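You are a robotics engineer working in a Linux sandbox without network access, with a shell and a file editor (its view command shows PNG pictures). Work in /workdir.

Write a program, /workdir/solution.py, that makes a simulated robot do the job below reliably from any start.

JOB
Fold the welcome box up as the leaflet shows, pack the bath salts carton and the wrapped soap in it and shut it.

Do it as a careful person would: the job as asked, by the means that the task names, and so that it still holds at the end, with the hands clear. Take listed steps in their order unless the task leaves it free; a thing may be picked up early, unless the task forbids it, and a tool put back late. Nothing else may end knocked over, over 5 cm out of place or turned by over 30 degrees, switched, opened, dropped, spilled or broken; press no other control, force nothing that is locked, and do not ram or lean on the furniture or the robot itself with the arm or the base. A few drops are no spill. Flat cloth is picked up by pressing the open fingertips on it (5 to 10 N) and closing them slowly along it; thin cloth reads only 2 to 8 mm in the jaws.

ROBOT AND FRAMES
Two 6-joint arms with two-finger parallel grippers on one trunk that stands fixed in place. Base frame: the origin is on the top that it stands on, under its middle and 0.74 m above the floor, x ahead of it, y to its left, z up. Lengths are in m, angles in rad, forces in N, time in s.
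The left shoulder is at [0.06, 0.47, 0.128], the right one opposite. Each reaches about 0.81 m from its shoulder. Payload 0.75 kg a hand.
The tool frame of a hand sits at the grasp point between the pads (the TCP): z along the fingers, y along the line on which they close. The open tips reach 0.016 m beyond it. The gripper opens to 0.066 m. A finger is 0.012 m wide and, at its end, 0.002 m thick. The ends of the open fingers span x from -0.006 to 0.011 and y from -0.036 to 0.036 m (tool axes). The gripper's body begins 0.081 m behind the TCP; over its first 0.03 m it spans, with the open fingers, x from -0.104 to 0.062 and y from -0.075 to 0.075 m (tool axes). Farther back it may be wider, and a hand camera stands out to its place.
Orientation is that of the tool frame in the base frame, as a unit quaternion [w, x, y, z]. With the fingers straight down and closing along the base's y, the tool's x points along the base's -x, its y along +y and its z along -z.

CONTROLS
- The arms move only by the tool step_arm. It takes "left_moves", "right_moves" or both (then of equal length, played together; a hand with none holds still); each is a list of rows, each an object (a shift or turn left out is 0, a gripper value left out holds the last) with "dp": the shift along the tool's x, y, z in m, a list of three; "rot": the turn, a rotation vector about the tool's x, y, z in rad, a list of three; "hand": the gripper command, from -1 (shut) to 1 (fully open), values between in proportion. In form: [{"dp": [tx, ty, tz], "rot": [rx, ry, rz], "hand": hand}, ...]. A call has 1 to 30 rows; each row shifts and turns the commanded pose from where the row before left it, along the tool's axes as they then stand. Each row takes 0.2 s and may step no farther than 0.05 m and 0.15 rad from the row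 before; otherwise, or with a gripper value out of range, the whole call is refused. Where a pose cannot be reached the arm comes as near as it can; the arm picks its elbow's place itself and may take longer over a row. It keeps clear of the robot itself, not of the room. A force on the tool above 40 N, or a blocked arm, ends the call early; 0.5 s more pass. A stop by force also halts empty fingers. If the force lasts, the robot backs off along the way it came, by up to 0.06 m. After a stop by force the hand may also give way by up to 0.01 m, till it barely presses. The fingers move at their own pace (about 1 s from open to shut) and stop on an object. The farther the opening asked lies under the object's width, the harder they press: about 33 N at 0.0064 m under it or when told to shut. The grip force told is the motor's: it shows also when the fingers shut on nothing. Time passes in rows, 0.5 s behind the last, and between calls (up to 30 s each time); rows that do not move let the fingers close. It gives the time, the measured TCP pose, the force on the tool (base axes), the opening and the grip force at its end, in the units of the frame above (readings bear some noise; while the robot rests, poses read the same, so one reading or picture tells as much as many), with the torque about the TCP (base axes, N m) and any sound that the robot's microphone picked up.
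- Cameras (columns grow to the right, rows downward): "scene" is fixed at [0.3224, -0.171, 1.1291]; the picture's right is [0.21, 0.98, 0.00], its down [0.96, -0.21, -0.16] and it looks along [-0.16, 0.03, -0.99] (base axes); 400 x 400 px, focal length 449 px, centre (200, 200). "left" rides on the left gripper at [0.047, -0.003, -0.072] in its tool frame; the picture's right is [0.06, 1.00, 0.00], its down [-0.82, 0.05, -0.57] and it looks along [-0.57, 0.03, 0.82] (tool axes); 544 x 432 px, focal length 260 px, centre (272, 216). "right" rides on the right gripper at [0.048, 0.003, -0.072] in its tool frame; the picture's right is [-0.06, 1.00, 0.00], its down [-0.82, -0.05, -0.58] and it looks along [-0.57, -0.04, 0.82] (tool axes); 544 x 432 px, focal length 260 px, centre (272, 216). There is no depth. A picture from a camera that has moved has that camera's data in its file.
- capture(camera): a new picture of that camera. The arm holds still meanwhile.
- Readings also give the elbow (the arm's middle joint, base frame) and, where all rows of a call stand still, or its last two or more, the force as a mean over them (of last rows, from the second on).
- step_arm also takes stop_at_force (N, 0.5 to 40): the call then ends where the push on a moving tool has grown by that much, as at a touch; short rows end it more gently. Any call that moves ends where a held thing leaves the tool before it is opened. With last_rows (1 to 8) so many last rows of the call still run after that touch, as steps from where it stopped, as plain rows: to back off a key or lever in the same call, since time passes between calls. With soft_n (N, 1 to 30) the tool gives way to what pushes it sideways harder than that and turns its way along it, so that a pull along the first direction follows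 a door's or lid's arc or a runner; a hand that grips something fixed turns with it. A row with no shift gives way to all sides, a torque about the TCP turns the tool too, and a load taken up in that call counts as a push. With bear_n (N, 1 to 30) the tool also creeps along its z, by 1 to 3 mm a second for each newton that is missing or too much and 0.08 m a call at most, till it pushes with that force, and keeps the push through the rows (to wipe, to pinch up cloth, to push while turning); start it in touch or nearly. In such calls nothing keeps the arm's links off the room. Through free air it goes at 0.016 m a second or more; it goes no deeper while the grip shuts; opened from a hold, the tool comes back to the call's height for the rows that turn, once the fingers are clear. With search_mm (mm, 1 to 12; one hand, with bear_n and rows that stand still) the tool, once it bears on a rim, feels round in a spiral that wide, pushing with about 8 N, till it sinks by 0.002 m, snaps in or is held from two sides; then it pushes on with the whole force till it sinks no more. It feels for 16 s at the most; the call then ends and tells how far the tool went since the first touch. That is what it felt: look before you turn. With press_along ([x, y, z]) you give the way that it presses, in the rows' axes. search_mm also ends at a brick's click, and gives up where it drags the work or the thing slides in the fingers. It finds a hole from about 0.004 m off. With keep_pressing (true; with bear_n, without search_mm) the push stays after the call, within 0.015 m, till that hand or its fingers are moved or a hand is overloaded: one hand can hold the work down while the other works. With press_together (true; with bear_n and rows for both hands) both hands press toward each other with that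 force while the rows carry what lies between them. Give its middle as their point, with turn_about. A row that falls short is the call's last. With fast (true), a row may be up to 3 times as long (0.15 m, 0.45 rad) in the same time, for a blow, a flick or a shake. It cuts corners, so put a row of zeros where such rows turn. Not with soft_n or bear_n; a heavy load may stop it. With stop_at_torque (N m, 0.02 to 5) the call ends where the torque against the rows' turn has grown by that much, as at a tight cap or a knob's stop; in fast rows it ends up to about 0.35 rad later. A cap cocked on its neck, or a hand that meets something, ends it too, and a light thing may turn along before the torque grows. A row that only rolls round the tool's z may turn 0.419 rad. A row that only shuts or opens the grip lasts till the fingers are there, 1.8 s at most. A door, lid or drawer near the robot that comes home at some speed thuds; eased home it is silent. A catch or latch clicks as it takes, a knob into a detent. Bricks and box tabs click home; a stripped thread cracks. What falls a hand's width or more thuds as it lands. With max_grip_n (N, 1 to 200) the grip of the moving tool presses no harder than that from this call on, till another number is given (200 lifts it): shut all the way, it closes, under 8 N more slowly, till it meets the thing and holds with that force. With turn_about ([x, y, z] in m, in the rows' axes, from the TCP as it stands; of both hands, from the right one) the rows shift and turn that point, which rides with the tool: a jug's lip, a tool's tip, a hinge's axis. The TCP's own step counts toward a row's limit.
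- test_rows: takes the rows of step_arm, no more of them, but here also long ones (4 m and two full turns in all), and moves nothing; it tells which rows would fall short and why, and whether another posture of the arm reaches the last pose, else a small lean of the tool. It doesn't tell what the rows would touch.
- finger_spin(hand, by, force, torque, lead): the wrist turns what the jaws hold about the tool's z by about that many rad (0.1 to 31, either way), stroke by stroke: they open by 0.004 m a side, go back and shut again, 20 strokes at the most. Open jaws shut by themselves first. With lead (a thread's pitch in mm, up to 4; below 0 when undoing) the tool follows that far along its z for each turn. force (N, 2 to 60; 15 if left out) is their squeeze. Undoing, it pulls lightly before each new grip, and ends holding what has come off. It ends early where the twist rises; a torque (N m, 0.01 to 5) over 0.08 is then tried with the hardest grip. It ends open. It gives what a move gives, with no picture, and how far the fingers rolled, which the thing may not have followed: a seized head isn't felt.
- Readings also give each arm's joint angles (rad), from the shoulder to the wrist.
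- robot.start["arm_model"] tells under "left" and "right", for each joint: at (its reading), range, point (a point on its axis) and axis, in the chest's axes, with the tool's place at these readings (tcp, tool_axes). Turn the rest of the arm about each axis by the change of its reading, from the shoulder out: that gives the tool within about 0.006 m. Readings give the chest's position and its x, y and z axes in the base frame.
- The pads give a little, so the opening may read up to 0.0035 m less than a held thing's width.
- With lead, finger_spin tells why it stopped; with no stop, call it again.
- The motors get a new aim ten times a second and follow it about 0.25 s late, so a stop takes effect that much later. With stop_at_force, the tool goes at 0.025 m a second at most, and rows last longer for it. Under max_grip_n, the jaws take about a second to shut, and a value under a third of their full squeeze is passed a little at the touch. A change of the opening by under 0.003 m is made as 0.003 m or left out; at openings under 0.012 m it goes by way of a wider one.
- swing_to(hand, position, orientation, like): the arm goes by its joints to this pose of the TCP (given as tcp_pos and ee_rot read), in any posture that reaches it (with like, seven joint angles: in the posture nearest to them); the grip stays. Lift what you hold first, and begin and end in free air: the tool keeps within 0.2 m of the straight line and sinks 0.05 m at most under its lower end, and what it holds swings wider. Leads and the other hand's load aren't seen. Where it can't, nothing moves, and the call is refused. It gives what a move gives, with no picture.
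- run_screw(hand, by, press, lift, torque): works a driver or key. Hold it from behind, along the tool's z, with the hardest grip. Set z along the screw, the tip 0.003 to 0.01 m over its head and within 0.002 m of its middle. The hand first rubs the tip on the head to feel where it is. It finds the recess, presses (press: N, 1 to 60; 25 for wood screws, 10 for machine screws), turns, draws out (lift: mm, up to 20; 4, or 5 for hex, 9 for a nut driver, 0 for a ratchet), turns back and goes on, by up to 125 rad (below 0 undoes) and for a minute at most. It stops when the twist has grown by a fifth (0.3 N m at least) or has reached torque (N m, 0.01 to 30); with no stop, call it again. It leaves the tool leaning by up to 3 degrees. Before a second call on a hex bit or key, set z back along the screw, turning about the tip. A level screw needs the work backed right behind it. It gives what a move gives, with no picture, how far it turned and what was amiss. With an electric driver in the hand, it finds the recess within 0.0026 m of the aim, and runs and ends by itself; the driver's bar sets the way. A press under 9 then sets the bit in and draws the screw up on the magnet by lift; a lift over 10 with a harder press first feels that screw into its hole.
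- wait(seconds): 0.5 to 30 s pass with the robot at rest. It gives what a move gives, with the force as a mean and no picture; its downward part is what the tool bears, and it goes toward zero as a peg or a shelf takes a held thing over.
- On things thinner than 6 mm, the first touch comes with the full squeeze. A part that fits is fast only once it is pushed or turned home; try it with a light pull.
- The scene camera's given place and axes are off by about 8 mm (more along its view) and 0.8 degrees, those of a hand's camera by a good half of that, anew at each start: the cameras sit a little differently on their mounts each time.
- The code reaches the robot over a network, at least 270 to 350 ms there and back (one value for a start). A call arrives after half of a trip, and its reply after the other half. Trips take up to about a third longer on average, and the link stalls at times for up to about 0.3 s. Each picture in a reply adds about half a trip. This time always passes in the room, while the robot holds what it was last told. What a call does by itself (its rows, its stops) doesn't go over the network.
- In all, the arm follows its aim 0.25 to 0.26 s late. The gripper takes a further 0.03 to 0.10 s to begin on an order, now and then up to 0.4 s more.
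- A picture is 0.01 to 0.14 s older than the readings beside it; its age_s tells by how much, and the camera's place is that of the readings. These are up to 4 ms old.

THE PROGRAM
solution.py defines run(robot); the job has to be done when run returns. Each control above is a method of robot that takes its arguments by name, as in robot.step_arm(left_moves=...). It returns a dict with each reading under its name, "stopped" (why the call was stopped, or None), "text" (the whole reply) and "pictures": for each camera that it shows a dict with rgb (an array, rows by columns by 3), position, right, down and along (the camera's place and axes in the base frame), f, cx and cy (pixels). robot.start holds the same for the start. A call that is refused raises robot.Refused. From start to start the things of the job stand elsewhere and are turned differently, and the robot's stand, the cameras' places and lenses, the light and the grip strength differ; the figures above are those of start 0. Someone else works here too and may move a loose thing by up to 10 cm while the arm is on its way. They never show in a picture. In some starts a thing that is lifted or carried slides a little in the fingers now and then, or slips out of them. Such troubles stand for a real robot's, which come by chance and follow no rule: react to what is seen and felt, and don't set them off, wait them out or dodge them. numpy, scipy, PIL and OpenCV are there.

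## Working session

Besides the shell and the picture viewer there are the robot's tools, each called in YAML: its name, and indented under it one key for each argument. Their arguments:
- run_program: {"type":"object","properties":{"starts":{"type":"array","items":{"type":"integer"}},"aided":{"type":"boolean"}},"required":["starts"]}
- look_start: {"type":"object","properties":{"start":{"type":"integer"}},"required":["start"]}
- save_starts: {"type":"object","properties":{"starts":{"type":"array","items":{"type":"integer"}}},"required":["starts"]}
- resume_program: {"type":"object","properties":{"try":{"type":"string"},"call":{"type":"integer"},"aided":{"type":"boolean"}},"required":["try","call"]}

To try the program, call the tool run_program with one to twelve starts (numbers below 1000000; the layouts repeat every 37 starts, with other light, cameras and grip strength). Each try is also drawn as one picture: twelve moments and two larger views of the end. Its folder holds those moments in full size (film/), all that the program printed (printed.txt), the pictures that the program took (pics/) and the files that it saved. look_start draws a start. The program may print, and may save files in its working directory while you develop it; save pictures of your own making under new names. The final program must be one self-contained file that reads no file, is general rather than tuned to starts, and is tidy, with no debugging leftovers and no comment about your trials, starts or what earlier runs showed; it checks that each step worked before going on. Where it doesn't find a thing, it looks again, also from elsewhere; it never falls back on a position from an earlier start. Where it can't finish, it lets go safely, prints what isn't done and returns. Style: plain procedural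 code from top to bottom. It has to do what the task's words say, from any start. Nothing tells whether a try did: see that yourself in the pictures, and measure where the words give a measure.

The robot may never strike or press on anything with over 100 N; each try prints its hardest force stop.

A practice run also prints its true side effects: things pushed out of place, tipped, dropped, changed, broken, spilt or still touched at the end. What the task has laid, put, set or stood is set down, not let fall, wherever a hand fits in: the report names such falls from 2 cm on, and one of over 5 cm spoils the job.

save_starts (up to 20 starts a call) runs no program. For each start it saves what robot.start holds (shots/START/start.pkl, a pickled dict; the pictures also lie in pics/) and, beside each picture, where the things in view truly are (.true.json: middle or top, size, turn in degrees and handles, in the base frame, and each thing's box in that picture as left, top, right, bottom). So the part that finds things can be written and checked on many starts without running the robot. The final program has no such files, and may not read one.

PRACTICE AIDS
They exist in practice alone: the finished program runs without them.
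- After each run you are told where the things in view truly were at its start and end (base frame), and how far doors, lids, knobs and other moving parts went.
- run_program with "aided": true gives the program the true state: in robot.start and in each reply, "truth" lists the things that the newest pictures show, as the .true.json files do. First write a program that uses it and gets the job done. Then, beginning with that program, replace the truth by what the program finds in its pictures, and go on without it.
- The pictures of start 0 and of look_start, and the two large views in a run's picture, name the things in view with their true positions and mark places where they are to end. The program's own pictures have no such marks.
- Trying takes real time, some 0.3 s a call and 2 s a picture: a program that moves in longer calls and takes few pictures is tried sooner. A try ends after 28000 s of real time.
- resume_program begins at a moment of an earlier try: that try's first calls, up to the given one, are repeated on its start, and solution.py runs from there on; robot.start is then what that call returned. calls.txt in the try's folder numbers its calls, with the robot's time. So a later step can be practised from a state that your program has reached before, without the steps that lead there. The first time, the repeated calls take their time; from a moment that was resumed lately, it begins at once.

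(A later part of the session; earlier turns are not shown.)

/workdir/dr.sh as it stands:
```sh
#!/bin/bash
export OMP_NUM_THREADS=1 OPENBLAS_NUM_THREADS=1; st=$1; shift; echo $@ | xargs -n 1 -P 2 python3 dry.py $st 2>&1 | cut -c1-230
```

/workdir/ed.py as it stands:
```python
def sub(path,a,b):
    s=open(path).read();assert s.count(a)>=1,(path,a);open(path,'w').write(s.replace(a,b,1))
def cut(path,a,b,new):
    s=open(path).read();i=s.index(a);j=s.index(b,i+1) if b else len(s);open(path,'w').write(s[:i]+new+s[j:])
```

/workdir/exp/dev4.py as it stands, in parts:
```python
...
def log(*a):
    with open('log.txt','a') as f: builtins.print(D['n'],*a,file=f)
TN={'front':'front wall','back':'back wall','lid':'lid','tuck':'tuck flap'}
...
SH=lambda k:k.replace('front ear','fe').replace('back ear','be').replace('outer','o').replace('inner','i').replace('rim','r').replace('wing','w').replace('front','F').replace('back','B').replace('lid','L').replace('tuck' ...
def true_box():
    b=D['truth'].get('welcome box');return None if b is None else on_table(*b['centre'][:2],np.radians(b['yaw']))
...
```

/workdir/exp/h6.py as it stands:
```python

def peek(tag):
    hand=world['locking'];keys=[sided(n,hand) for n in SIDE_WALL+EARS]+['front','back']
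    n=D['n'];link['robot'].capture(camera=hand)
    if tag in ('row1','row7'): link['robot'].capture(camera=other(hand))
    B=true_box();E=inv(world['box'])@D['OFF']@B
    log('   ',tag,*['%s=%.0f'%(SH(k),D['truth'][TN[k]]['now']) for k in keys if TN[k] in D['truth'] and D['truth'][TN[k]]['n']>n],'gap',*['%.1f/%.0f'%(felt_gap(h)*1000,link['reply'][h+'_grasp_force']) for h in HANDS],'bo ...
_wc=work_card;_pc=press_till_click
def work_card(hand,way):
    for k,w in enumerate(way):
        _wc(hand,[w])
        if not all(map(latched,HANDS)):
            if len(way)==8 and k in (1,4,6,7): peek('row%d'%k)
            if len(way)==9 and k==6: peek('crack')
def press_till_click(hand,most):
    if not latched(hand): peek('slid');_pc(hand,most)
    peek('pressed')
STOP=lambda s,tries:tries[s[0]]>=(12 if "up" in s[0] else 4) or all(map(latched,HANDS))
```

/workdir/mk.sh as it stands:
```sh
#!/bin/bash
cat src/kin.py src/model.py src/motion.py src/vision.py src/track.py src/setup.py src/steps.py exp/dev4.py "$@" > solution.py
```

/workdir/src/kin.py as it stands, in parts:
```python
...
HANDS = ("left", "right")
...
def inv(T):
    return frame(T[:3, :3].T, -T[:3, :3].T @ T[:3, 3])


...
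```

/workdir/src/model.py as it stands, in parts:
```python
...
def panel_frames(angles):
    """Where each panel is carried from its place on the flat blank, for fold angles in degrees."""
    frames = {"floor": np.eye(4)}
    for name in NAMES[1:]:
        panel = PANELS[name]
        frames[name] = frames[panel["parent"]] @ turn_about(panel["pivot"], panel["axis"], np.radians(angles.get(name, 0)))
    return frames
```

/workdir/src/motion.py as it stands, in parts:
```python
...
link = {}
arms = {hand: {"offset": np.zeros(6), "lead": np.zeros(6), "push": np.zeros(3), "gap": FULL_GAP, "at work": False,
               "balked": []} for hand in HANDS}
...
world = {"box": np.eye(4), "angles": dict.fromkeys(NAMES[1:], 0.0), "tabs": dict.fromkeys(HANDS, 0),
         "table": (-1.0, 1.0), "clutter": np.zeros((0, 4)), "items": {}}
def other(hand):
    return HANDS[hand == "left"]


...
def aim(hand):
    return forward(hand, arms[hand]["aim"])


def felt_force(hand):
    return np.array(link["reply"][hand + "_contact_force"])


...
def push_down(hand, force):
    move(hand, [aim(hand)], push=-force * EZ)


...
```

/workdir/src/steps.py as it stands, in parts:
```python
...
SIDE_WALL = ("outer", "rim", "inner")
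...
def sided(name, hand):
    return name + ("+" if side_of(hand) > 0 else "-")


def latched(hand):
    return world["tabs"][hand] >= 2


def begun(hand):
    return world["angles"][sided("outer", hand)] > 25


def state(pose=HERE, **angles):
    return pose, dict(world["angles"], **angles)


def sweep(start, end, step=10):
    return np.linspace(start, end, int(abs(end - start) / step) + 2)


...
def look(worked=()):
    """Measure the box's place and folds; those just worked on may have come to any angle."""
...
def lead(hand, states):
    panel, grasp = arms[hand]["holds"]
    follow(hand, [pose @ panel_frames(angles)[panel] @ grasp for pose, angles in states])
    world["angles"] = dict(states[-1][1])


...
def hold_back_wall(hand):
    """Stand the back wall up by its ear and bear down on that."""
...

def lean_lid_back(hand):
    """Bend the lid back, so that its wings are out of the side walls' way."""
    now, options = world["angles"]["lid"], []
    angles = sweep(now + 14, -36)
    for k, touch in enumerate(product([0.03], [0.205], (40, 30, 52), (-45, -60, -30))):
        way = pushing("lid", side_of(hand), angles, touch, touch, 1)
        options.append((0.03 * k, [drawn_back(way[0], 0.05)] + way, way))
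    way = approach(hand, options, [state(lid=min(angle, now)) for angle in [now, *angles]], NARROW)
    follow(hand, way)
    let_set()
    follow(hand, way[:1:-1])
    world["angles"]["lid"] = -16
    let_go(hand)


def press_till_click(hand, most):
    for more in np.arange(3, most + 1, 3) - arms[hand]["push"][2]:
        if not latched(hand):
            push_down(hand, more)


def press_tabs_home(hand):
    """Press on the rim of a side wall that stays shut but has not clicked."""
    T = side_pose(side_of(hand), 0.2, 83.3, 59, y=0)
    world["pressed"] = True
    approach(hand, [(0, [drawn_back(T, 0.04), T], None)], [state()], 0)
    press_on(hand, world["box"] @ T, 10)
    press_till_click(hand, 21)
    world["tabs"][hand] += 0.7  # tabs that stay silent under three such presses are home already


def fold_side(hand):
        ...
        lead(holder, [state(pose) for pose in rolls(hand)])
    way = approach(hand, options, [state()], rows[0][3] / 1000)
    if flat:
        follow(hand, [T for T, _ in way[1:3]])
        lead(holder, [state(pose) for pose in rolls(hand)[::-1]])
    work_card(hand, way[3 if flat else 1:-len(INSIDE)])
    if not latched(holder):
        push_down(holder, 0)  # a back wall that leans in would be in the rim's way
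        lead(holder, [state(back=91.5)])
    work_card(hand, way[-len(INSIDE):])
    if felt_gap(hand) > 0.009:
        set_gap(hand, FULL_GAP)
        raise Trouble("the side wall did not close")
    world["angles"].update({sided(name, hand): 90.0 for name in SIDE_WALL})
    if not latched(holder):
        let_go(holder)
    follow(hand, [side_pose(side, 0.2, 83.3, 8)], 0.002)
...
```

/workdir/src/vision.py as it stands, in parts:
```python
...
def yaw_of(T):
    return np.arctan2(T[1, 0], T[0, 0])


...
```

```bash
cd /workdir && python3 - <<'EOF'
from ed import *
S='src/steps.py'
sub(S,'''def lean_lid_back(hand):''','''def square_back_wall(hand):
    """See how far the back wall has given way in the hand's grip, and stand it up again."""
    look()
    ear, _ = arms[hand]["holds"]
    arms[hand]["holds"] = ear, inv(world["box"] @ panel_frames(world["angles"])[ear]) @ aim(hand)
    lead(hand, [state(back=angle) for angle in sweep(world["angles"]["back"], 93, 4)])


def lean_lid_back(hand):''')
sub(S,'''        lean_lid_back(hand)
    flat = not begun(hand)''','''        lean_lid_back(hand)
    if not latched(holder):
        square_back_wall(holder)
    flat = not begun(hand)''')
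sub(S,'''        lead(holder, [state(back=91.5)])''','''        lead(holder, [state(back=91)])''')
sub(S,'''        if not latched(hand):
            push_down(hand, more)''','''        if not latched(hand) and felt_force(hand)[2] < 24:
            push_down(hand, more)''')
sub(S,'''    world["pressed"] = True
''','''    world["pressed"] = True
    if not latched(other(hand)):
        hold_back_wall(other(hand))
''')
sub('exp/h6.py','k in (1,4,6,7)','k in (1,7)')
EOF
./mk.sh exp/h6.py; ./dr.sh - 0 1 4 8 30 33 | cut -c1-220
```

```text
0 RF(37,-3,121) RF FB C(26,0,90) SF fe be fe be S S P P w w T q q L | 1030s cpu 12
1 RF[b 1,19] RF[w 32,22] RF(-2,-21,-110) RF FB(7,-15,-118) FB C(19,0,-90) SF fe be fe be S S P P w w T q q L | 1169s cpu 28
4 RF[w 0,-19] RF(38,23,103) RF FB C(26,0,90) SF fe be fe be S S P P w w T q q L | 1056s cpu 18
8 RF[b 4,26] RF[w 32,22] RF(-7,-20,-61) RF FB(7,-16,-118) FB C(19,0,-90) SF fe be fe be S S P P w w T q q L | 1266s cpu 26
30 RF[b 6,26] RF[w 31,23] RF(-5,-21,-124) RF FB(6,-14,-118) FB C(18,-0,-90) SF fe be fe be S S P P w w T q q L | 1207s cpu 32
33 RF[b 1,18] RF[w 34,24] RF(-2,-21,-113) RF FB(7,-15,-118) FB C(19,0,-90) SF fe be fe be S S P P w w T q q L | 1182s cpu 31
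```

```bash
cd /workdir && cat > exp/h7.py <<'EOF'

_wc=work_card
def work_card(hand,way):
    for k,w in enumerate(way):
        _wc(hand,[w])
        if not any(map(latched,HANDS)) and len(way)==8 and k==1:
            n=D['n'];[link['robot'].capture(camera=h) for h in HANDS];E=inv(world['box'])@D['OFF']@true_box()
            log('    row1',*['%s=%.0f'%(SH(k),D['truth'][TN[k]]['now']) for k in [sided(n,hand) for n in SIDE_WALL]+['front','back'] if TN[k] in D['truth'] and D['truth'][TN[k]]['n']>n],'box(%.0f,%.0f,%.0f)'%(*E[:2,3]*1000,np.degrees(yaw_of(E))))
EOF
./mk.sh exp/h7.py
```

```text
(no output)
```

run_program:
  starts: [229,235,238,239,241,256,259,252,255,225,230,243]
  aided: true

```text
start 229: the program ran to its end; ended at 1367 s after 782 calls; force stops 0; side effects: none; picture: runs/082_start229/film.png
truly, at the start (base frame, m): welcome box middle [0.226, 0.061, 0.001], turned 110.0 degrees; bath salts carton middle [0.197, -0.249, 0.009], turned -145.0 degrees; welcome box inside top [0.222, 0.06, 0.002], turned 110.0 degrees; wrapped soap middle [0.044, -0.158, 0.009], turned -22.0 degrees; welcome box front wall middle [0.305, 0.09, 0.001], turned to 0.0 degrees (shut 90.0, open 0.0); welcome box left front ear middle [0.341, -0.012, 0.001], turned to -0.0 degrees (shut 90.0, open 0.0); welcome box right front ear middle [0.267, 0.191, 0.001], turned to -0.0 degrees (shut 90.0, open 0.0); welcome box left outer wall middle [0.265, -0.047, 0.001], turned to -0.0 degrees (shut 90.0, open 0.0); welcome box left wall top middle [0.276, -0.076, 0.001], turned to 0.0 degrees (shut 90.0, open 0.0); welcome box right outer wall middle [0.187, 0.168, 0.001], turned to -0.0 degrees (shut 90.0, open 0.0); welcome box left inner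 wall middle [0.286, -0.104, 0.001], turned to 0.0 degrees (shut 90.0, open 0.0); welcome box back wall middle [0.146, 0.032, 0.001], turned to -0.0 degrees (shut 90.0, open 0.0); welcome box right wall top middle [0.176, 0.197, 0.001], turned to 0.0 degrees (shut 90.0, open 0.0); welcome box left back ear middle [0.185, -0.069, 0.001], turned to 0.0 degrees (shut 90.0, open 0.0); welcome box right inner wall middle [0.166, 0.226, 0.001], turned to 0.0 degrees (shut 90.0, open 0.0); welcome box right back ear middle [0.111, 0.134, 0.001], turned to 0.0 degrees (shut 90.0, open 0.0)
truly, at the end (base frame, m): welcome box left wall top middle [0.262, -0.092, 0.058], turned to 87.3 degrees (shut 90.0, open 0.0); welcome box right wall top middle [0.268, 0.075, 0.058], turned to 88.8 degrees (shut 90.0, open 0.0); welcome box left lid wing middle [0.263, -0.083, 0.035], turned to 99.0 degrees (shut 90.0, open 0.0); welcome box left outer wall middle [0.262, -0.095, 0.03], turned to 89.5 degrees (shut 90.0, open 0.0); welcome box right lid wing middle [0.268, 0.066, 0.035], turned to 98.4 degrees (shut 90.0, open 0.0); welcome box left inner wall middle [0.262, -0.09, 0.03], turned to 92.0 degrees (shut 90.0, open 0.0); welcome box right outer wall middle [0.268, 0.077, 0.03], turned to 89.5 degrees (shut 90.0, open 0.0); welcome box right inner wall middle [0.268, 0.072, 0.03], turned to 91.0 degrees (shut 90.0, open 0.0); welcome box lid middle [0.265, -0.009, 0.056], turned to 91.2 degrees (shut 90.0, open 0.0); welcome box front wall middle [0.321, -0.011, 0.029], turned to 89.4 degrees (shut 90.0, open 0.0); welcome box back wall middle [0.21, -0.007, 0.03], turned to 90.9 degrees (shut 90.0, open 0.0)
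truly, parts that move: welcome box front wall turns from 90 (shut) to 0 (open) degrees: 0 at the start, -31.9 to 152.1 on the way, 89.4 at the end; welcome box left front ear turns from 90 (shut) to 0 (open) degrees: -0 at the start, -26.3 to 146.5 on the way, 89.5 at the end; welcome box right front ear turns from 90 (shut) to 0 (open) degrees: -0 at the start, -26.3 to 146.1 on the way, 89.5 at the end; welcome box left outer wall turns from 90 (shut) to 0 (open) degrees: -0 at the start, -0.8 to 90.5 on the way, 89.5 at the end; welcome box left wall top turns from 90 (shut) to 0 (open) degrees: 0 at the start, -0.1 to 101.1 on the way, 87.3 at the end; welcome box right outer wall turns from 90 (shut) to 0 (open) degrees: -0 at the start, -1.2 to 90.4 on the way, 89.5 at the end; welcome box left inner wall turns from 90 (shut) to 0 (open) degrees: 0 at the start, -0.1 to 108.6 on the way, 92 at the end; welcome box back wall turns from 90 (shut) to 0 (open) degrees: -0 at the start, -0.1 to 142 on the way, 90.9 at the end
bath salts carton packed: stopped in row 10 (right hand): the held thing left the tool; the commanded pose is now the measured one

start 235: the program ran to its end; ended at 1347 s after 792 calls; force stops 0; side effects: none; picture: runs/082_start235/film.png
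truly, at the start (base frame, m): welcome box middle [0.163, 0.022, 0.001], turned 56.0 degrees; bath salts carton middle [0.217, -0.2, 0.009], turned -29.0 degrees; welcome box inside top [0.16, 0.024, 0.002], turned 56.0 degrees; wrapped soap middle [0.106, -0.209, 0.01], turned 151.0 degrees; welcome box left front ear middle [0.171, -0.114, 0.001], turned to -0.0 degrees (shut 90.0, open 0.0); welcome box right inner wall middle [0.262, 0.167, 0.001], turned to -0.0 degrees (shut 90.0, open 0.0); welcome box front wall middle [0.233, -0.026, 0.001], turned to 0.0 degrees (shut 90.0, open 0.0); welcome box right wall top middle [0.245, 0.142, 0.001], turned to -0.0 degrees (shut 90.0, open 0.0)
truly, at the end (base frame, m): welcome box right wall top middle [0.248, 0.081, 0.058], turned to 89.2 degrees (shut 90.0, open 0.0); welcome box left wall top middle [0.26, -0.086, 0.058], turned to 87.5 degrees (shut 90.0, open 0.0); welcome box right lid wing middle [0.249, 0.072, 0.035], turned to 97.2 degrees (shut 90.0, open 0.0); welcome box right outer wall middle [0.247, 0.084, 0.03], turned to 89.5 degrees (shut 90.0, open 0.0); welcome box left lid wing middle [0.26, -0.076, 0.035], turned to 98.5 degrees (shut 90.0, open 0.0); welcome box right inner wall middle [0.248, 0.079, 0.03], turned to 90.7 degrees (shut 90.0, open 0.0); welcome box left outer wall middle [0.261, -0.088, 0.03], turned to 89.5 degrees (shut 90.0, open 0.0); welcome box left inner wall middle [0.26, -0.083, 0.03], turned to 91.8 degrees (shut 90.0, open 0.0); welcome box lid middle [0.254, -0.002, 0.056], turned to 91.2 degrees (shut 90.0, open 0.0); welcome box front wall middle [0.31, 0.002, 0.029], turned to 89.5 degrees (shut 90.0, open 0.0); welcome box back wall middle [0.199, -0.006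, 0.03], turned to 90.9 degrees (shut 90.0, open 0.0)
truly, parts that move: welcome box left front ear turns from 90 (shut) to 0 (open) degrees: -0 at the start, -22.2 to 146.2 on the way, 89.5 at the end; welcome box right inner wall turns from 90 (shut) to 0 (open) degrees: -0 at the start, -0 to 108.4 on the way, 90.7 at the end; welcome box front wall turns from 90 (shut) to 0 (open) degrees: 0 at the start, -30.4 to 150.6 on the way, 89.5 at the end; welcome box right wall top turns from 90 (shut) to 0 (open) degrees: -0 at the start, -0 to 103.5 on the way, 89.2 at the end; welcome box right back ear turns from 90 (shut) to 0 (open) degrees: -0 at the start, -1.2 to 150.6 on the way, 89.5 at the end; welcome box right outer wall turns from 90 (shut) to 0 (open) degrees: -0 at the start, -0.9 to 90.4 on the way, 89.5 at the end; welcome box right lid wing turns from 90 (shut) to 0 (open) degrees: 0 at the start, -4.9 to 168.4 on the way, 97.2 at the end; welcome box right front ear turns from 90 (shut) to 0 (open) degrees: -0 at the start, -22.2 to 146 on the way, 89.5 at the end
wrapped soap packed: stopped in row 5 (right hand): the held thing left the tool; the commanded pose is now the measured one

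start 238: the program ran to its end; ended at 1274 s after 753 calls; force stops 0; side effects: none; picture: runs/082_start238/film.png
truly, at the start (base frame, m): welcome box middle [0.174, 0.097, 0.001], turned 111.0 degrees; bath salts carton middle [0.026, -0.135, 0.009], turned 132.0 degrees; welcome box inside top [0.17, 0.096, 0.002], turned 111.0 degrees; wrapped soap middle [0.109, -0.328, 0.009], turned 90.0 degrees; welcome box left front ear middle [0.29, 0.026, 0.001], turned to -0.0 degrees (shut 90.0, open 0.0); welcome box left wall top middle [0.226, -0.038, 0.001], turned to 0.0 degrees (shut 90.0, open 0.0); welcome box left outer wall middle [0.215, -0.01, 0.001], turned to -0.0 degrees (shut 90.0, open 0.0); welcome box left inner wall middle [0.237, -0.067, 0.001], turned to 0.0 degrees (shut 90.0, open 0.0); welcome box front wall middle [0.252, 0.127, 0.001], turned to 0.0 degrees (shut 90.0, open 0.0); welcome box left back ear middle [0.136, -0.034, 0.001], turned to 0.0 degrees (shut 90.0, open 0.0); welcome box right front ear middle [0.212, 0.228, 0.001], turned to -0.0 degrees (shut 90.0, open 0.0); welcome box back wall middle [0.095, 0.066, 0.001], turned to -0.0 degrees (shut 90.0, open 0.0); welcome box right outer wall middle [0.133, 0.204, 0.001], turned to -0.0 degrees (shut 90.0, open 0.0); welcome box left lid wing middle [0.051, -0.056, 0.001], turned to 0.0 degrees (shut 90.0, open 0.0); welcome box right wall top middle [0.121, 0.233, 0.001], turned to 0.0 degrees (shut 90.0, open 0.0); welcome box right back ear middle [0.058, 0.168, 0.001], turned to 0.0 degrees (shut 90.0, open 0.0)
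truly, at the end (base frame, m): welcome box left wall top middle [0.255, -0.079, 0.058], turned to 88.3 degrees (shut 90.0, open 0.0); welcome box right wall top middle [0.255, 0.088, 0.058], turned to 88.4 degrees (shut 90.0, open 0.0); welcome box left lid wing middle [0.255, -0.07, 0.035], turned to 98.7 degrees (shut 90.0, open 0.0); welcome box right lid wing middle [0.256, 0.079, 0.035], turned to 98.9 degrees (shut 90.0, open 0.0); welcome box left outer wall middle [0.255, -0.082, 0.03], turned to 89.5 degrees (shut 90.0, open 0.0); welcome box right outer wall middle [0.255, 0.09, 0.03], turned to 89.5 degrees (shut 90.0, open 0.0); welcome box left inner wall middle [0.255, -0.077, 0.03], turned to 91.0 degrees (shut 90.0, open 0.0); welcome box right inner wall middle [0.255, 0.085, 0.03], turned to 91.4 degrees (shut 90.0, open 0.0); welcome box lid middle [0.255, 0.004, 0.056], turned to 91.1 degrees (shut 90.0, open 0.0); welcome box front wall middle [0.311, 0.004, 0.029], turned to 89.3 degrees (shut 90.0, open 0.0); welcome box tuck flap middle [0.309, 0.004, 0.028], turned to 88.4 degrees (shut 90.0, open 0.0); welcome box back wall middle [0.199, 0.005, 0.03], turned to 91.0 degrees (shut 90.0, open 0.0)
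truly, parts that move: welcome box left front ear turns from 90 (shut) to 0 (open) degrees: -0 at the start, -25.4 to 147.1 on the way, 89.5 at the end; welcome box left wall top turns from 90 (shut) to 0 (open) degrees: 0 at the start, -0.1 to 101.2 on the way, 88.3 at the end; welcome box left outer wall turns from 90 (shut) to 0 (open) degrees: -0 at the start, -0.1 to 90.5 on the way, 89.5 at the end; welcome box left inner wall turns from 90 (shut) to 0 (open) degrees: 0 at the start, 0 to 97.2 on the way, 91 at the end; welcome box front wall turns from 90 (shut) to 0 (open) degrees: 0 at the start, -25.4 to 151.7 on the way, 89.3 at the end; welcome box left back ear turns from 90 (shut) to 0 (open) degrees: 0 at the start, -0.2 to 148.5 on the way, 89.5 at the end; welcome box right front ear turns from 90 (shut) to 0 (open) degrees: -0 at the start, -25.4 to 147.7 on the way, 89.5 at the end; welcome box back wall turns from 90 (shut) to 0 (open) degrees: -0 at the start, -0.4 to 140.9 on the way, 91 at the end

start 239: the program ran to its end; ended at 1347 s after 761 calls; force stops 0; side effects: none; picture: runs/082_start239/film.png
truly, at the start (base frame, m): welcome box middle [0.21, 0.074, 0.001], turned 77.0 degrees; bath salts carton middle [0.189, -0.228, 0.009], turned -24.0 degrees; welcome box inside top [0.206, 0.075, 0.002], turned 77.0 degrees; wrapped soap middle [0.049, -0.148, 0.009], turned -16.0 degrees; welcome box front wall middle [0.292, 0.056, 0.001], turned to 0.0 degrees (shut 90.0, open 0.0); welcome box right front ear middle [0.314, 0.161, 0.001], turned to -0.0 degrees (shut 90.0, open 0.0); welcome box right outer wall middle [0.235, 0.186, 0.001], turned to -0.0 degrees (shut 90.0, open 0.0); welcome box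 left front ear middle [0.266, -0.049, 0.001], turned to -0.0 degrees (shut 90.0, open 0.0); welcome box right wall top middle [0.242, 0.216, 0.001], turned to 0.0 degrees (shut 90.0, open 0.0); welcome box right inner wall middle [0.249, 0.246, 0.001], turned to 0.0 degrees (shut 90.0, open 0.0); welcome box left outer wall middle [0.184, -0.037, 0.001], turned to -0.0 degrees (shut 90.0, open 0.0); welcome box left inner wall middle [0.171, -0.097, 0.001], turned to 0.0 degrees (shut 90.0, open 0.0); welcome box back wall middle [0.127, 0.093, 0.001], turned to -0.0 degrees (shut 90.0, open 0.0); welcome box right back ear middle [0.153, 0.198, 0.001], turned to 0.0 degrees (shut 90.0, open 0.0); welcome box left wall top middle [0.177, -0.067, 0.001], turned to 0.0 degrees (shut 90.0, open 0.0); welcome box left back ear middle [0.105, -0.013, 0.001], turned to 0.0 degrees (shut 90.0, open 0.0)
truly, at the end (base frame, m): welcome box middle [0.246, -0.009, 0.001], turned 92.0 degrees; welcome box right wall top middle [0.244, 0.075, 0.058], turned to 88.5 degrees (shut 90.0, open 0.0); welcome box left wall top middle [0.249, -0.093, 0.058], turned to 88.6 degrees (shut 90.0, open 0.0); welcome box right lid wing middle [0.245, 0.065, 0.035], turned to 98.7 degrees (shut 90.0, open 0.0); welcome box left lid wing middle [0.25, -0.084, 0.035], turned to 97.9 degrees (shut 90.0, open 0.0); welcome box right outer wall middle [0.244, 0.077, 0.03], turned to 89.5 degrees (shut 90.0, open 0.0); welcome box left outer wall middle [0.249, -0.095, 0.03], turned to 89.5 degrees (shut 90.0, open 0.0); welcome box right inner wall middle [0.244, 0.072, 0.03], turned to 91.3 degrees (shut 90.0, open 0.0); welcome box left inner wall middle [0.249, -0.09, 0.03], turned to 90.6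 degrees (shut 90.0, open 0.0); welcome box lid middle [0.247, -0.009, 0.056], turned to 90.9 degrees (shut 90.0, open 0.0); welcome box front wall middle [0.303, -0.007, 0.029], turned to 89.2 degrees (shut 90.0, open 0.0); welcome box back wall middle [0.191, -0.011, 0.03], turned to 91.2 degrees (shut 90.0, open 0.0)
truly, parts that move: welcome box front wall turns from 90 (shut) to 0 (open) degrees: 0 at the start, -27.1 to 150.4 on the way, 89.2 at the end; welcome box right front ear turns from 90 (shut) to 0 (open) degrees: -0 at the start, -21.7 to 145.8 on the way, 89.5 at the end; welcome box right outer wall turns from 90 (shut) to 0 (open) degrees: -0 at the start, -0.2 to 90.4 on the way, 89.5 at the end; welcome box left front ear turns from 90 (shut) to 0 (open) degrees: -0 at the start, -21.7 to 146.6 on the way, 89.5 at the end; welcome box right wall top turns from 90 (shut) to 0 (open) degrees: 0 at the start, 0 to 101.8 on the way, 88.5 at the end; welcome box right inner wall turns from 90 (shut) to 0 (open) degrees: 0 at the start, 0 to 96.4 on the way, 91.3 at the end; welcome box left outer wall turns from 90 (shut) to 0 (open) degrees: -0 at the start, -1.4 to 90.5 on the way, 89.5 at the end; welcome box left inner wall turns from 90 (shut) to 0 (open) degrees: 0 at the start, 0 to 95.9 on the way, 90.6 at the end

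start 241: the program ran to its end; ended at 1264 s after 727 calls; force stops 0; side effects: none; picture: runs/082_start241/film.png
truly, at the start (base frame, m): welcome box middle [0.198, 0.174, 0.001], turned 119.0 degrees; bath salts carton middle [0.239, -0.264, 0.009], turned 85.0 degrees; welcome box inside top [0.195, 0.172, 0.002], turned 119.0 degrees; wrapped soap middle [0.151, -0.193, 0.009], turned 14.0 degrees; welcome box left inner wall middle [0.285, 0.022, 0.001], turned to 0.0 degrees (shut 90.0, open 0.0); welcome box left wall top middle [0.27, 0.048, 0.001], turned to 0.0 degrees (shut 90.0, open 0.0); welcome box front wall middle [0.272, 0.216, 0.001], turned to 0.0 degrees (shut 90.0, open 0.0); welcome box left front ear middle [0.324, 0.121, 0.001], turned to -0.0 degrees (shut 90.0, open 0.0); welcome box left back ear middle [0.179, 0.04, 0.001], turned to 0.0 degrees (shut 90.0, open 0.0); welcome box left outer wall middle [0.255, 0.075, 0.001], turned to -0.0 degrees (shut 90.0, open 0.0); welcome box left lid wing middle [0.099, 0.005, 0.001], turned to 0.0 degrees (shut 90.0, open 0.0); welcome box right front ear middle [0.217, 0.309, 0.001], turned to -0.0 degrees (shut 90.0, open 0.0); welcome box right outer wall middle [0.142, 0.274, 0.001], turned to -0.0 degrees (shut 90.0, open 0.0); welcome box back wall middle [0.125, 0.133, 0.001], turned to -0.0 degrees (shut 90.0, open 0.0); welcome box right back ear middle [0.073, 0.228, 0.001], turned to 0.0 degrees (shut 90.0, open 0.0); welcome box right inner wall middle [0.112, 0.327, 0.001], turned to 0.0 degrees (shut 90.0, open 0.0)
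truly, at the end (base frame, m): welcome box right wall top middle [0.266, 0.08, 0.058], turned to 88.8 degrees (shut 90.0, open 0.0); welcome box left wall top middle [0.268, -0.087, 0.058], turned to 87.9 degrees (shut 90.0, open 0.0); welcome box right lid wing middle [0.267, 0.071, 0.035], turned to 98.0 degrees (shut 90.0, open 0.0); welcome box left lid wing middle [0.269, -0.078, 0.035], turned to 97.9 degrees (shut 90.0, open 0.0); welcome box right outer wall middle [0.266, 0.083, 0.03], turned to 89.5 degrees (shut 90.0, open 0.0); welcome box left outer wall middle [0.268, -0.089, 0.03], turned to 89.5 degrees (shut 90.0, open 0.0); welcome box right inner wall middle [0.266, 0.078, 0.03], turned to 91.0 degrees (shut 90.0, open 0.0); welcome box left inner wall middle [0.268, -0.084, 0.03], turned to 91.4 degrees (shut 90.0, open 0.0); welcome box lid middle [0.267, -0.003, 0.056], turned to 91.1 degrees (shut 90.0, open 0.0); welcome box front wall middle [0.323, -0.003, 0.029], turned to 89.4 degrees (shut 90.0, open 0.0); welcome box back wall middle [0.211, -0.004, 0.03], turned to 91.0 degrees (shut 90.0, open 0.0)
truly, parts that move: welcome box left inner wall turns from 90 (shut) to 0 (open) degrees: 0 at the start, -0.1 to 108.9 on the way, 91.4 at the end; welcome box left wall top turns from 90 (shut) to 0 (open) degrees: 0 at the start, -0.1 to 101.9 on the way, 87.9 at the end; welcome box front wall turns from 90 (shut) to 0 (open) degrees: 0 at the start, -26.1 to 150.7 on the way, 89.4 at the end; welcome box left front ear turns from 90 (shut) to 0 (open) degrees: -0 at the start, -22.5 to 146.6 on the way, 89.5 at the end; welcome box left back ear turns from 90 (shut) to 0 (open) degrees: 0 at the start, -0.1 to 150.2 on the way, 89.5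 at the end; welcome box left outer wall turns from 90 (shut) to 0 (open) degrees: -0 at the start, -0.1 to 90.5 on the way, 89.5 at the end; welcome box left lid wing turns from 90 (shut) to 0 (open) degrees: 0 at the start, -0.4 to 169 on the way, 97.9 at the end; welcome box right front ear turns from 90 (shut) to 0 (open) degrees: -0 at the start, -22.5 to 146.3 on the way, 89.5 at the end

start 256: the program ran to its end; ended at 1216 s after 709 calls; force stops 0; side effects: none; picture: runs/082_start256/film.png
truly, at the start (base frame, m): welcome box middle [0.155, 0.092, 0.001], turned 76.0 degrees; bath salts carton middle [0.157, -0.266, 0.009], turned 177.0 degrees; welcome box inside top [0.152, 0.093, 0.002], turned 76.0 degrees; wrapped soap middle [0.044, -0.201, 0.009], turned -11.0 degrees; welcome box front wall middle [0.237, 0.072, 0.001], turned to 0.0 degrees (shut 90.0, open 0.0); welcome box right front ear middle [0.262, 0.177, 0.001], turned to -0.0 degrees (shut 90.0, open 0.0); welcome box left front ear middle [0.21, -0.033, 0.001], turned to -0.0 degrees (shut 90.0, open 0.0); welcome box right outer wall middle [0.183, 0.203, 0.001], turned to -0.0 degrees (shut 90.0, open 0.0); welcome box left outer wall middle [0.128, -0.02, 0.001], turned to -0.0 degrees (shut 90.0, open 0.0); welcome box right wall top middle [0.19, 0.233, 0.001], turned to -0.0 degrees (shut 90.0, open 0.0); welcome box left wall top middle [0.121, -0.049, 0.001], turned to -0.0 degrees (shut 90.0, open 0.0); welcome box right inner wall middle [0.197, 0.262, 0.001], turned to -0.0 degrees (shut 90.0, open 0.0); welcome box left inner wall middle [0.114, -0.079, 0.001], turned to -0.0 degrees (shut 90.0, open 0.0); welcome box back wall middle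 [0.073, 0.112, 0.001], turned to -0.0 degrees (shut 90.0, open 0.0); welcome box right back ear middle [0.1, 0.216, 0.001], turned to -0.0 degrees (shut 90.0, open 0.0); welcome box left back ear middle [0.049, 0.006, 0.001], turned to 0.0 degrees (shut 90.0, open 0.0)
truly, at the end (base frame, m): welcome box middle [0.255, -0.001, 0.001], turned 92.0 degrees; welcome box right wall top middle [0.251, 0.082, 0.058], turned to 88.3 degrees (shut 90.0, open 0.0); welcome box left wall top middle [0.258, -0.085, 0.058], turned to 88.5 degrees (shut 90.0, open 0.0); welcome box right lid wing middle [0.253, 0.073, 0.035], turned to 99.0 degrees (shut 90.0, open 0.0); welcome box left lid wing middle [0.259, -0.076, 0.035], turned to 98.8 degrees (shut 90.0, open 0.0); welcome box right outer wall middle [0.251, 0.085, 0.03], turned to 89.5 degrees (shut 90.0, open 0.0); welcome box left outer wall middle [0.258, -0.087, 0.03], turned to 89.5 degrees (shut 90.0, open 0.0); welcome box right inner wall middle [0.252, 0.08, 0.03], turned to 91.5 degrees (shut 90.0, open 0.0); welcome box left inner wall middle [0.258, -0.082, 0.03], turned to 90.8 degrees (shut 90.0, open 0.0); welcome box lid middle [0.255, -0.001, 0.056], turned to 90.9 degrees (shut 90.0, open 0.0); welcome box front wall middle [0.311, 0.001, 0.029], turned to 89.2 degrees (shut 90.0, open 0.0); welcome box tuck flap middle [0.309, 0.001, 0.028], turned to 88.6 degrees (shut 90.0, open 0.0); welcome box back wall middle [0.199, -0.004, 0.03], turned to 91.2 degrees (shut 90.0, open 0.0)
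truly, parts that move: welcome box front wall turns from 90 (shut) to 0 (open) degrees: 0 at the start, -29.1 to 151.2 on the way, 89.2 at the end; welcome box right front ear turns from 90 (shut) to 0 (open) degrees: -0 at the start, -24.1 to 145.7 on the way, 89.5 at the end; welcome box left front ear turns from 90 (shut) to 0 (open) degrees: -0 at the start, -24.3 to 146 on the way, 89.5 at the end; welcome box right outer wall turns from 90 (shut) to 0 (open) degrees: -0 at the start, -2 to 90.4 on the way, 89.5 at the end; welcome box left outer wall turns from 90 (shut) to 0 (open) degrees: -0 at the start, -0.2 to 90.5 on the way, 89.5 at the end; welcome box right wall top turns from 90 (shut) to 0 (open) degrees: -0 at the start, -0 to 103.5 on the way, 88.3 at the end; welcome box left wall top turns from 90 (shut) to 0 (open) degrees: -0 at the start, -0 to 101.3 on the way, 88.5 at the end; welcome box right inner wall turns from 90 (shut) to 0 (open) degrees: -0 at the start, -0.1 to 96.5 on the way, 91.5 at the end

start 259: the program ran to its end; ended at 1231 s after 736 calls; force stops 0; side effects: none; picture: runs/082_start259/film.png
truly, at the start (base frame, m): welcome box middle [0.183, -0.03, 0.001], turned 121.0 degrees; bath salts carton middle [0.207, -0.296, 0.009], turned -178.0 degrees; welcome box inside top [0.18, -0.032, 0.002], turned 121.0 degrees; wrapped soap middle [0.03, -0.296, 0.009], turned -167.0 degrees; welcome box left inner wall middle [0.272, -0.181, 0.001], turned to 0.0 degrees (shut 90.0, open 0.0); welcome box left wall top middle [0.257, -0.155, 0.001], turned to 0.0 degrees (shut 90.0, open 0.0); welcome box left outer wall middle [0.241, -0.129, 0.001], turned to -0.0 degrees (shut 90.0, open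 0.0); welcome box left back ear middle [0.167, -0.165, 0.001], turned to 0.0 degrees (shut 90.0, open 0.0)
truly, at the end (base frame, m): welcome box left wall top middle [0.265, -0.085, 0.058], turned to 88.3 degrees (shut 90.0, open 0.0); welcome box right wall top middle [0.255, 0.083, 0.058], turned to 88.1 degrees (shut 90.0, open 0.0); welcome box left lid wing middle [0.265, -0.075, 0.035], turned to 99.0 degrees (shut 90.0, open 0.0); welcome box right lid wing middle [0.256, 0.073, 0.035], turned to 98.4 degrees (shut 90.0, open 0.0); welcome box left outer wall middle [0.265, -0.087, 0.03], turned to 89.5 degrees (shut 90.0, open 0.0); welcome box right outer wall middle [0.255, 0.085, 0.03], turned to 89.6 degrees (shut 90.0, open 0.0); welcome box left inner wall middle [0.265, -0.082, 0.03], turned to 91.1 degrees (shut 90.0, open 0.0); welcome box right inner wall middle [0.255, 0.08, 0.03], turned to 91.7 degrees (shut 90.0, open 0.0); welcome box lid middle [0.26, -0.001, 0.056], turned to 91.0 degrees (shut 90.0, open 0.0); welcome box front wall middle [0.316, 0.002, 0.029], turned to 89.3 degrees (shut 90.0, open 0.0); welcome box back wall middle [0.205, -0.004, 0.03], turned to 91.2 degrees (shut 90.0, open 0.0)
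truly, parts that move: welcome box left inner wall turns from 90 (shut) to 0 (open) degrees: 0 at the start, 0 to 105.5 on the way, 91.1 at the end; welcome box left wall top turns from 90 (shut) to 0 (open) degrees: 0 at the start, 0 to 102.5 on the way, 88.3 at the end; welcome box left outer wall turns from 90 (shut) to 0 (open) degrees: -0 at the start, -0.1 to 90.5 on the way, 89.5 at the end; welcome box left back ear turns from 90 (shut) to 0 (open) degrees: 0 at the start, -0.4 to 149.2 on the way, 89.5 at the end; welcome box right front ear turns from 90 (shut) to 0 (open) degrees: -0 at the start, -23.4 to 146.4 on the way, 89.5 at the end; welcome box right inner wall turns from 90 (shut) to 0 (open) degrees: 0 at the start, 0 to 105.5 on the way, 91.7 at the end; welcome box right wall top turns from 90 (shut) to 0 (open) degrees: 0 at the start, 0 to 102.8 on the way, 88.1 at the end; welcome box right outer wall turns from 90 (shut) to 0 (open) degrees: -0 at the start, -1.2 to 90.5 on the way, 89.6 at the end
bath salts carton packed: the right hand missed the bath salts carton

start 252: the program ran to its end; ended at 1431 s after 838 calls; force stops 0; side effects: none; picture: runs/082_start252/film.png
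truly, at the start (base frame, m): welcome box middle [0.027, -0.164, 0.001], turned -124.0 degrees; bath salts carton middle [0.12, 0.197, 0.009], turned 160.0 degrees; welcome box inside top [0.03, -0.166, 0.002], turned -124.0 degrees; wrapped soap middle [0.314, 0.083, 0.009], turned -20.0 degrees; welcome box left inner wall middle [0.125, -0.018, 0.001], turned to 0.0 degrees (shut 90.0, open 0.0); welcome box left back ear middle [0.156, -0.121, 0.001], turned to 0.0 degrees (shut 90.0, open 0.0); welcome box left wall top middle [0.108, -0.044, 0.001], turned to 0.0 degrees (shut 90.0, open 0.0); welcome box left lid wing middle [0.223, -0.177, 0.001], turned to 0.0 degrees (shut 90.0, open 0.0); leaflet middle [0.428, -0.211, 0.133], turned -85.0 degrees; welcome box left outer wall middle [0.091, -0.069, 0.001], turned to -0.0 degrees (shut 90.0, open 0.0); welcome box left front ear middle [0.019, -0.028, 0.001], turned to -0.0 degrees (shut 90.0, open 0.0); welcome box tuck flap middle [0.232, -0.303, 0.001], turned to -0.0 degrees (shut 90.0, open 0.0); welcome box back wall middle [0.097, -0.211, 0.001], turned to -0.0 degrees (shut 90.0, open 0.0); guest shampoo miniature middle [0.39, 0.3, 0.028], turned 171.0 degrees; welcome box lid middle [0.166, -0.258, 0.001], turned to -0.0 degrees (shut 90.0, open 0.0); welcome box right lid wing middle [0.112, -0.341, 0.001], turned to 0.0 degrees (shut 90.0, open 0.0)
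truly, at the end (base frame, m): welcome box left wall top middle [0.185, 0.082, 0.058], turned to 89.0 degrees (shut 90.0, open 0.0); welcome box right wall top middle [0.17, -0.085, 0.058], turned to 89.3 degrees (shut 90.0, open 0.0); welcome box left lid wing middle [0.183, 0.072, 0.035], turned to 99.7 degrees (shut 90.0, open 0.0); welcome box left outer wall middle [0.185, 0.084, 0.03], turned to 89.6 degrees (shut 90.0, open 0.0); welcome box left inner wall middle [0.185, 0.08, 0.03], turned to 90.9 degrees (shut 90.0, open 0.0); welcome box right lid wing middle [0.17, -0.075, 0.035], turned to 98.5 degrees (shut 90.0, open 0.0); welcome box right outer wall middle [0.17, -0.087, 0.03], turned to 89.5 degrees (shut 90.0, open 0.0); welcome box right inner wall middle [0.171, -0.082, 0.03], turned to 90.3 degrees (shut 90.0, open 0.0); welcome box lid middle [0.178, -0.001, 0.056], turned to 91.0 degrees (shut 90.0, open 0.0); welcome box front wall middle [0.121, 0.004, 0.029], turned to 89.3 degrees (shut 90.0, open 0.0); welcome box back wall middle [0.233, -0.006, 0.03], turned to 91.1 degrees (shut 90.0, open 0.0); guest shampoo miniature middle [0.39, 0.3, 0.028], turned 171.0 degrees; leaflet middle [0.428, -0.211, 0.133], turned -85.0 degrees
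truly, parts that move: welcome box left inner wall turns from 90 (shut) to 0 (open) degrees: 0 at the start, -0.1 to 107.6 on the way, 90.9 at the end; welcome box left back ear turns from 90 (shut) to 0 (open) degrees: 0 at the start, 0 to 148.2 on the way, 89.5 at the end; welcome box left wall top turns from 90 (shut) to 0 (open) degrees: 0 at the start, -0.1 to 104.1 on the way, 89 at the end; welcome box left lid wing turns from 90 (shut) to 0 (open) degrees: 0 at the start, -1 to 172 on the way, 99.7 at the end; welcome box left outer wall turns from 90 (shut) to 0 (open) degrees: -0 at the start, -1 to 90.5 on the way, 89.6 at the end; welcome box left front ear turns from 90 (shut) to 0 (open) degrees: -0 at the start, -38.4 to 145 on the way, 89.5 at the end; welcome box tuck flap turns from 90 (shut) to 0 (open) degrees: -0 at the start, -0.1 to 121.2 on the way, 88.5 at the end; welcome box back wall turns from 90 (shut) to 0 (open) degrees: -0 at the start, -0.5 to 140.9 on the way, 91.1 at the end
wrapped soap packed: the left hand missed the wrapped soap

start 255: the program ran to its end; ended at 1666 s after 971 calls; force stops 0; side effects: none; picture: runs/082_start255/film.png
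truly, at the start (base frame, m): welcome box middle [0.028, -0.167, 0.001], turned -113.0 degrees; bath salts carton middle [0.07, 0.153, 0.009], turned 2.0 degrees; welcome box inside top [0.031, -0.169, 0.002], turned -113.0 degrees; wrapped soap middle [0.371, 0.151, 0.009], turned -140.0 degrees; leaflet middle [0.5, -0.201, 0.133], turned -94.0 degrees; welcome box tuck flap middle [0.256, -0.263, 0.001], turned to -0.0 degrees (shut 90.0, open 0.0); welcome box left lid wing middle [0.222, -0.141, 0.001], turned to 0.0 degrees (shut 90.0, open 0.0); guest shampoo miniature middle [0.44, 0.25, 0.028], turned 171.0 degrees; welcome box left back ear middle [0.146, -0.099, 0.001], turned to 0.0 degrees (shut 90.0, open 0.0); welcome box lid middle [0.182, -0.232, 0.001], turned to -0.0 degrees (shut 90.0, open 0.0); welcome box left inner wall middle [0.096, -0.005, 0.001], turned to 0.0 degrees (shut 90.0, open 0.0); welcome box right lid wing middle [0.146, -0.324, 0.001], turned to 0.0 degrees (shut 90.0, open 0.0); welcome box left wall top middle [0.084, -0.033, 0.001], turned to 0.0 degrees (shut 90.0, open 0.0); welcome box left outer wall middle [0.072, -0.061, 0.001], turned to -0.0 degrees (shut 90.0, open 0.0); welcome box back wall middle [0.106, -0.2, 0.001], turned to -0.0 degrees (shut 90.0, open 0.0); welcome box right back ear middle [0.062, -0.299, 0.001], turned to 0.0 degrees (shut 90.0, open 0.0)
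truly, at the end (base frame, m): welcome box right wall top middle [0.187, -0.085, 0.058], turned to 89.0 degrees (shut 90.0, open 0.0); welcome box left wall top middle [0.198, 0.082, 0.058], turned to 88.6 degrees (shut 90.0, open 0.0); welcome box left lid wing middle [0.196, 0.073, 0.035], turned to 98.5 degrees (shut 90.0, open 0.0); welcome box right lid wing middle [0.186, -0.075, 0.035], turned to 98.7 degrees (shut 90.0, open 0.0); welcome box left outer wall middle [0.198, 0.085, 0.03], turned to 89.6 degrees (shut 90.0, open 0.0); welcome box right outer wall middle [0.187, -0.087, 0.03], turned to 89.5 degrees (shut 90.0, open 0.0); welcome box left inner wall middle [0.197, 0.08, 0.03], turned to 91.3 degrees (shut 90.0, open 0.0); welcome box right inner wall middle [0.187, -0.082, 0.03], turned to 90.4 degrees (shut 90.0, open 0.0); welcome box lid middle [0.192, -0.001, 0.056], turned to 91.0 degrees (shut 90.0, open 0.0); welcome box front wall middle [0.136, 0.003, 0.029], turned to 89.3 degrees (shut 90.0, open 0.0); welcome box back wall middle [0.247, -0.005, 0.03], turned to 91.2 degrees (shut 90.0, open 0.0); guest shampoo miniature middle [0.44, 0.25, 0.028], turned 171.0 degrees; leaflet middle [0.5, -0.201, 0.133], turned -94.0 degrees
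truly, parts that move: welcome box tuck flap turns from 90 (shut) to 0 (open) degrees: -0 at the start, -3.1 to 121 on the way, 88.6 at the end; welcome box left lid wing turns from 90 (shut) to 0 (open) degrees: 0 at the start, 0 to 172 on the way, 98.5 at the end; welcome box left back ear turns from 90 (shut) to 0 (open) degrees: 0 at the start, -0.2 to 145.9 on the way, 89.5 at the end; welcome box lid turns from 90 (shut) to 0 (open) degrees: -0 at the start, -27.5 to 91 on the way, 91 at the end; welcome box left inner wall turns from 90 (shut) to 0 (open) degrees: 0 at the start, -0.5 to 105.4 on the way, 91.3 at the end; welcome box right lid wing turns from 90 (shut) to 0 (open) degrees: 0 at the start, -0.6 to 169.5 on the way, 98.7 at the end; welcome box left wall top turns from 90 (shut) to 0 (open) degrees: 0 at the start, 0 to 103.6 on the way, 88.6 at the end; welcome box left outer wall turns from 90 (shut) to 0 (open) degrees: -0 at the start, -0.8 to 90.4 on the way, 89.6 at the end
side wall-: no room for the left hand
side wall-: no room for the left hand

start 225: the program did not end by itself; ended at 916 s after 529 calls; force stops 0; side effects: none; picture: runs/082_start225/film.png
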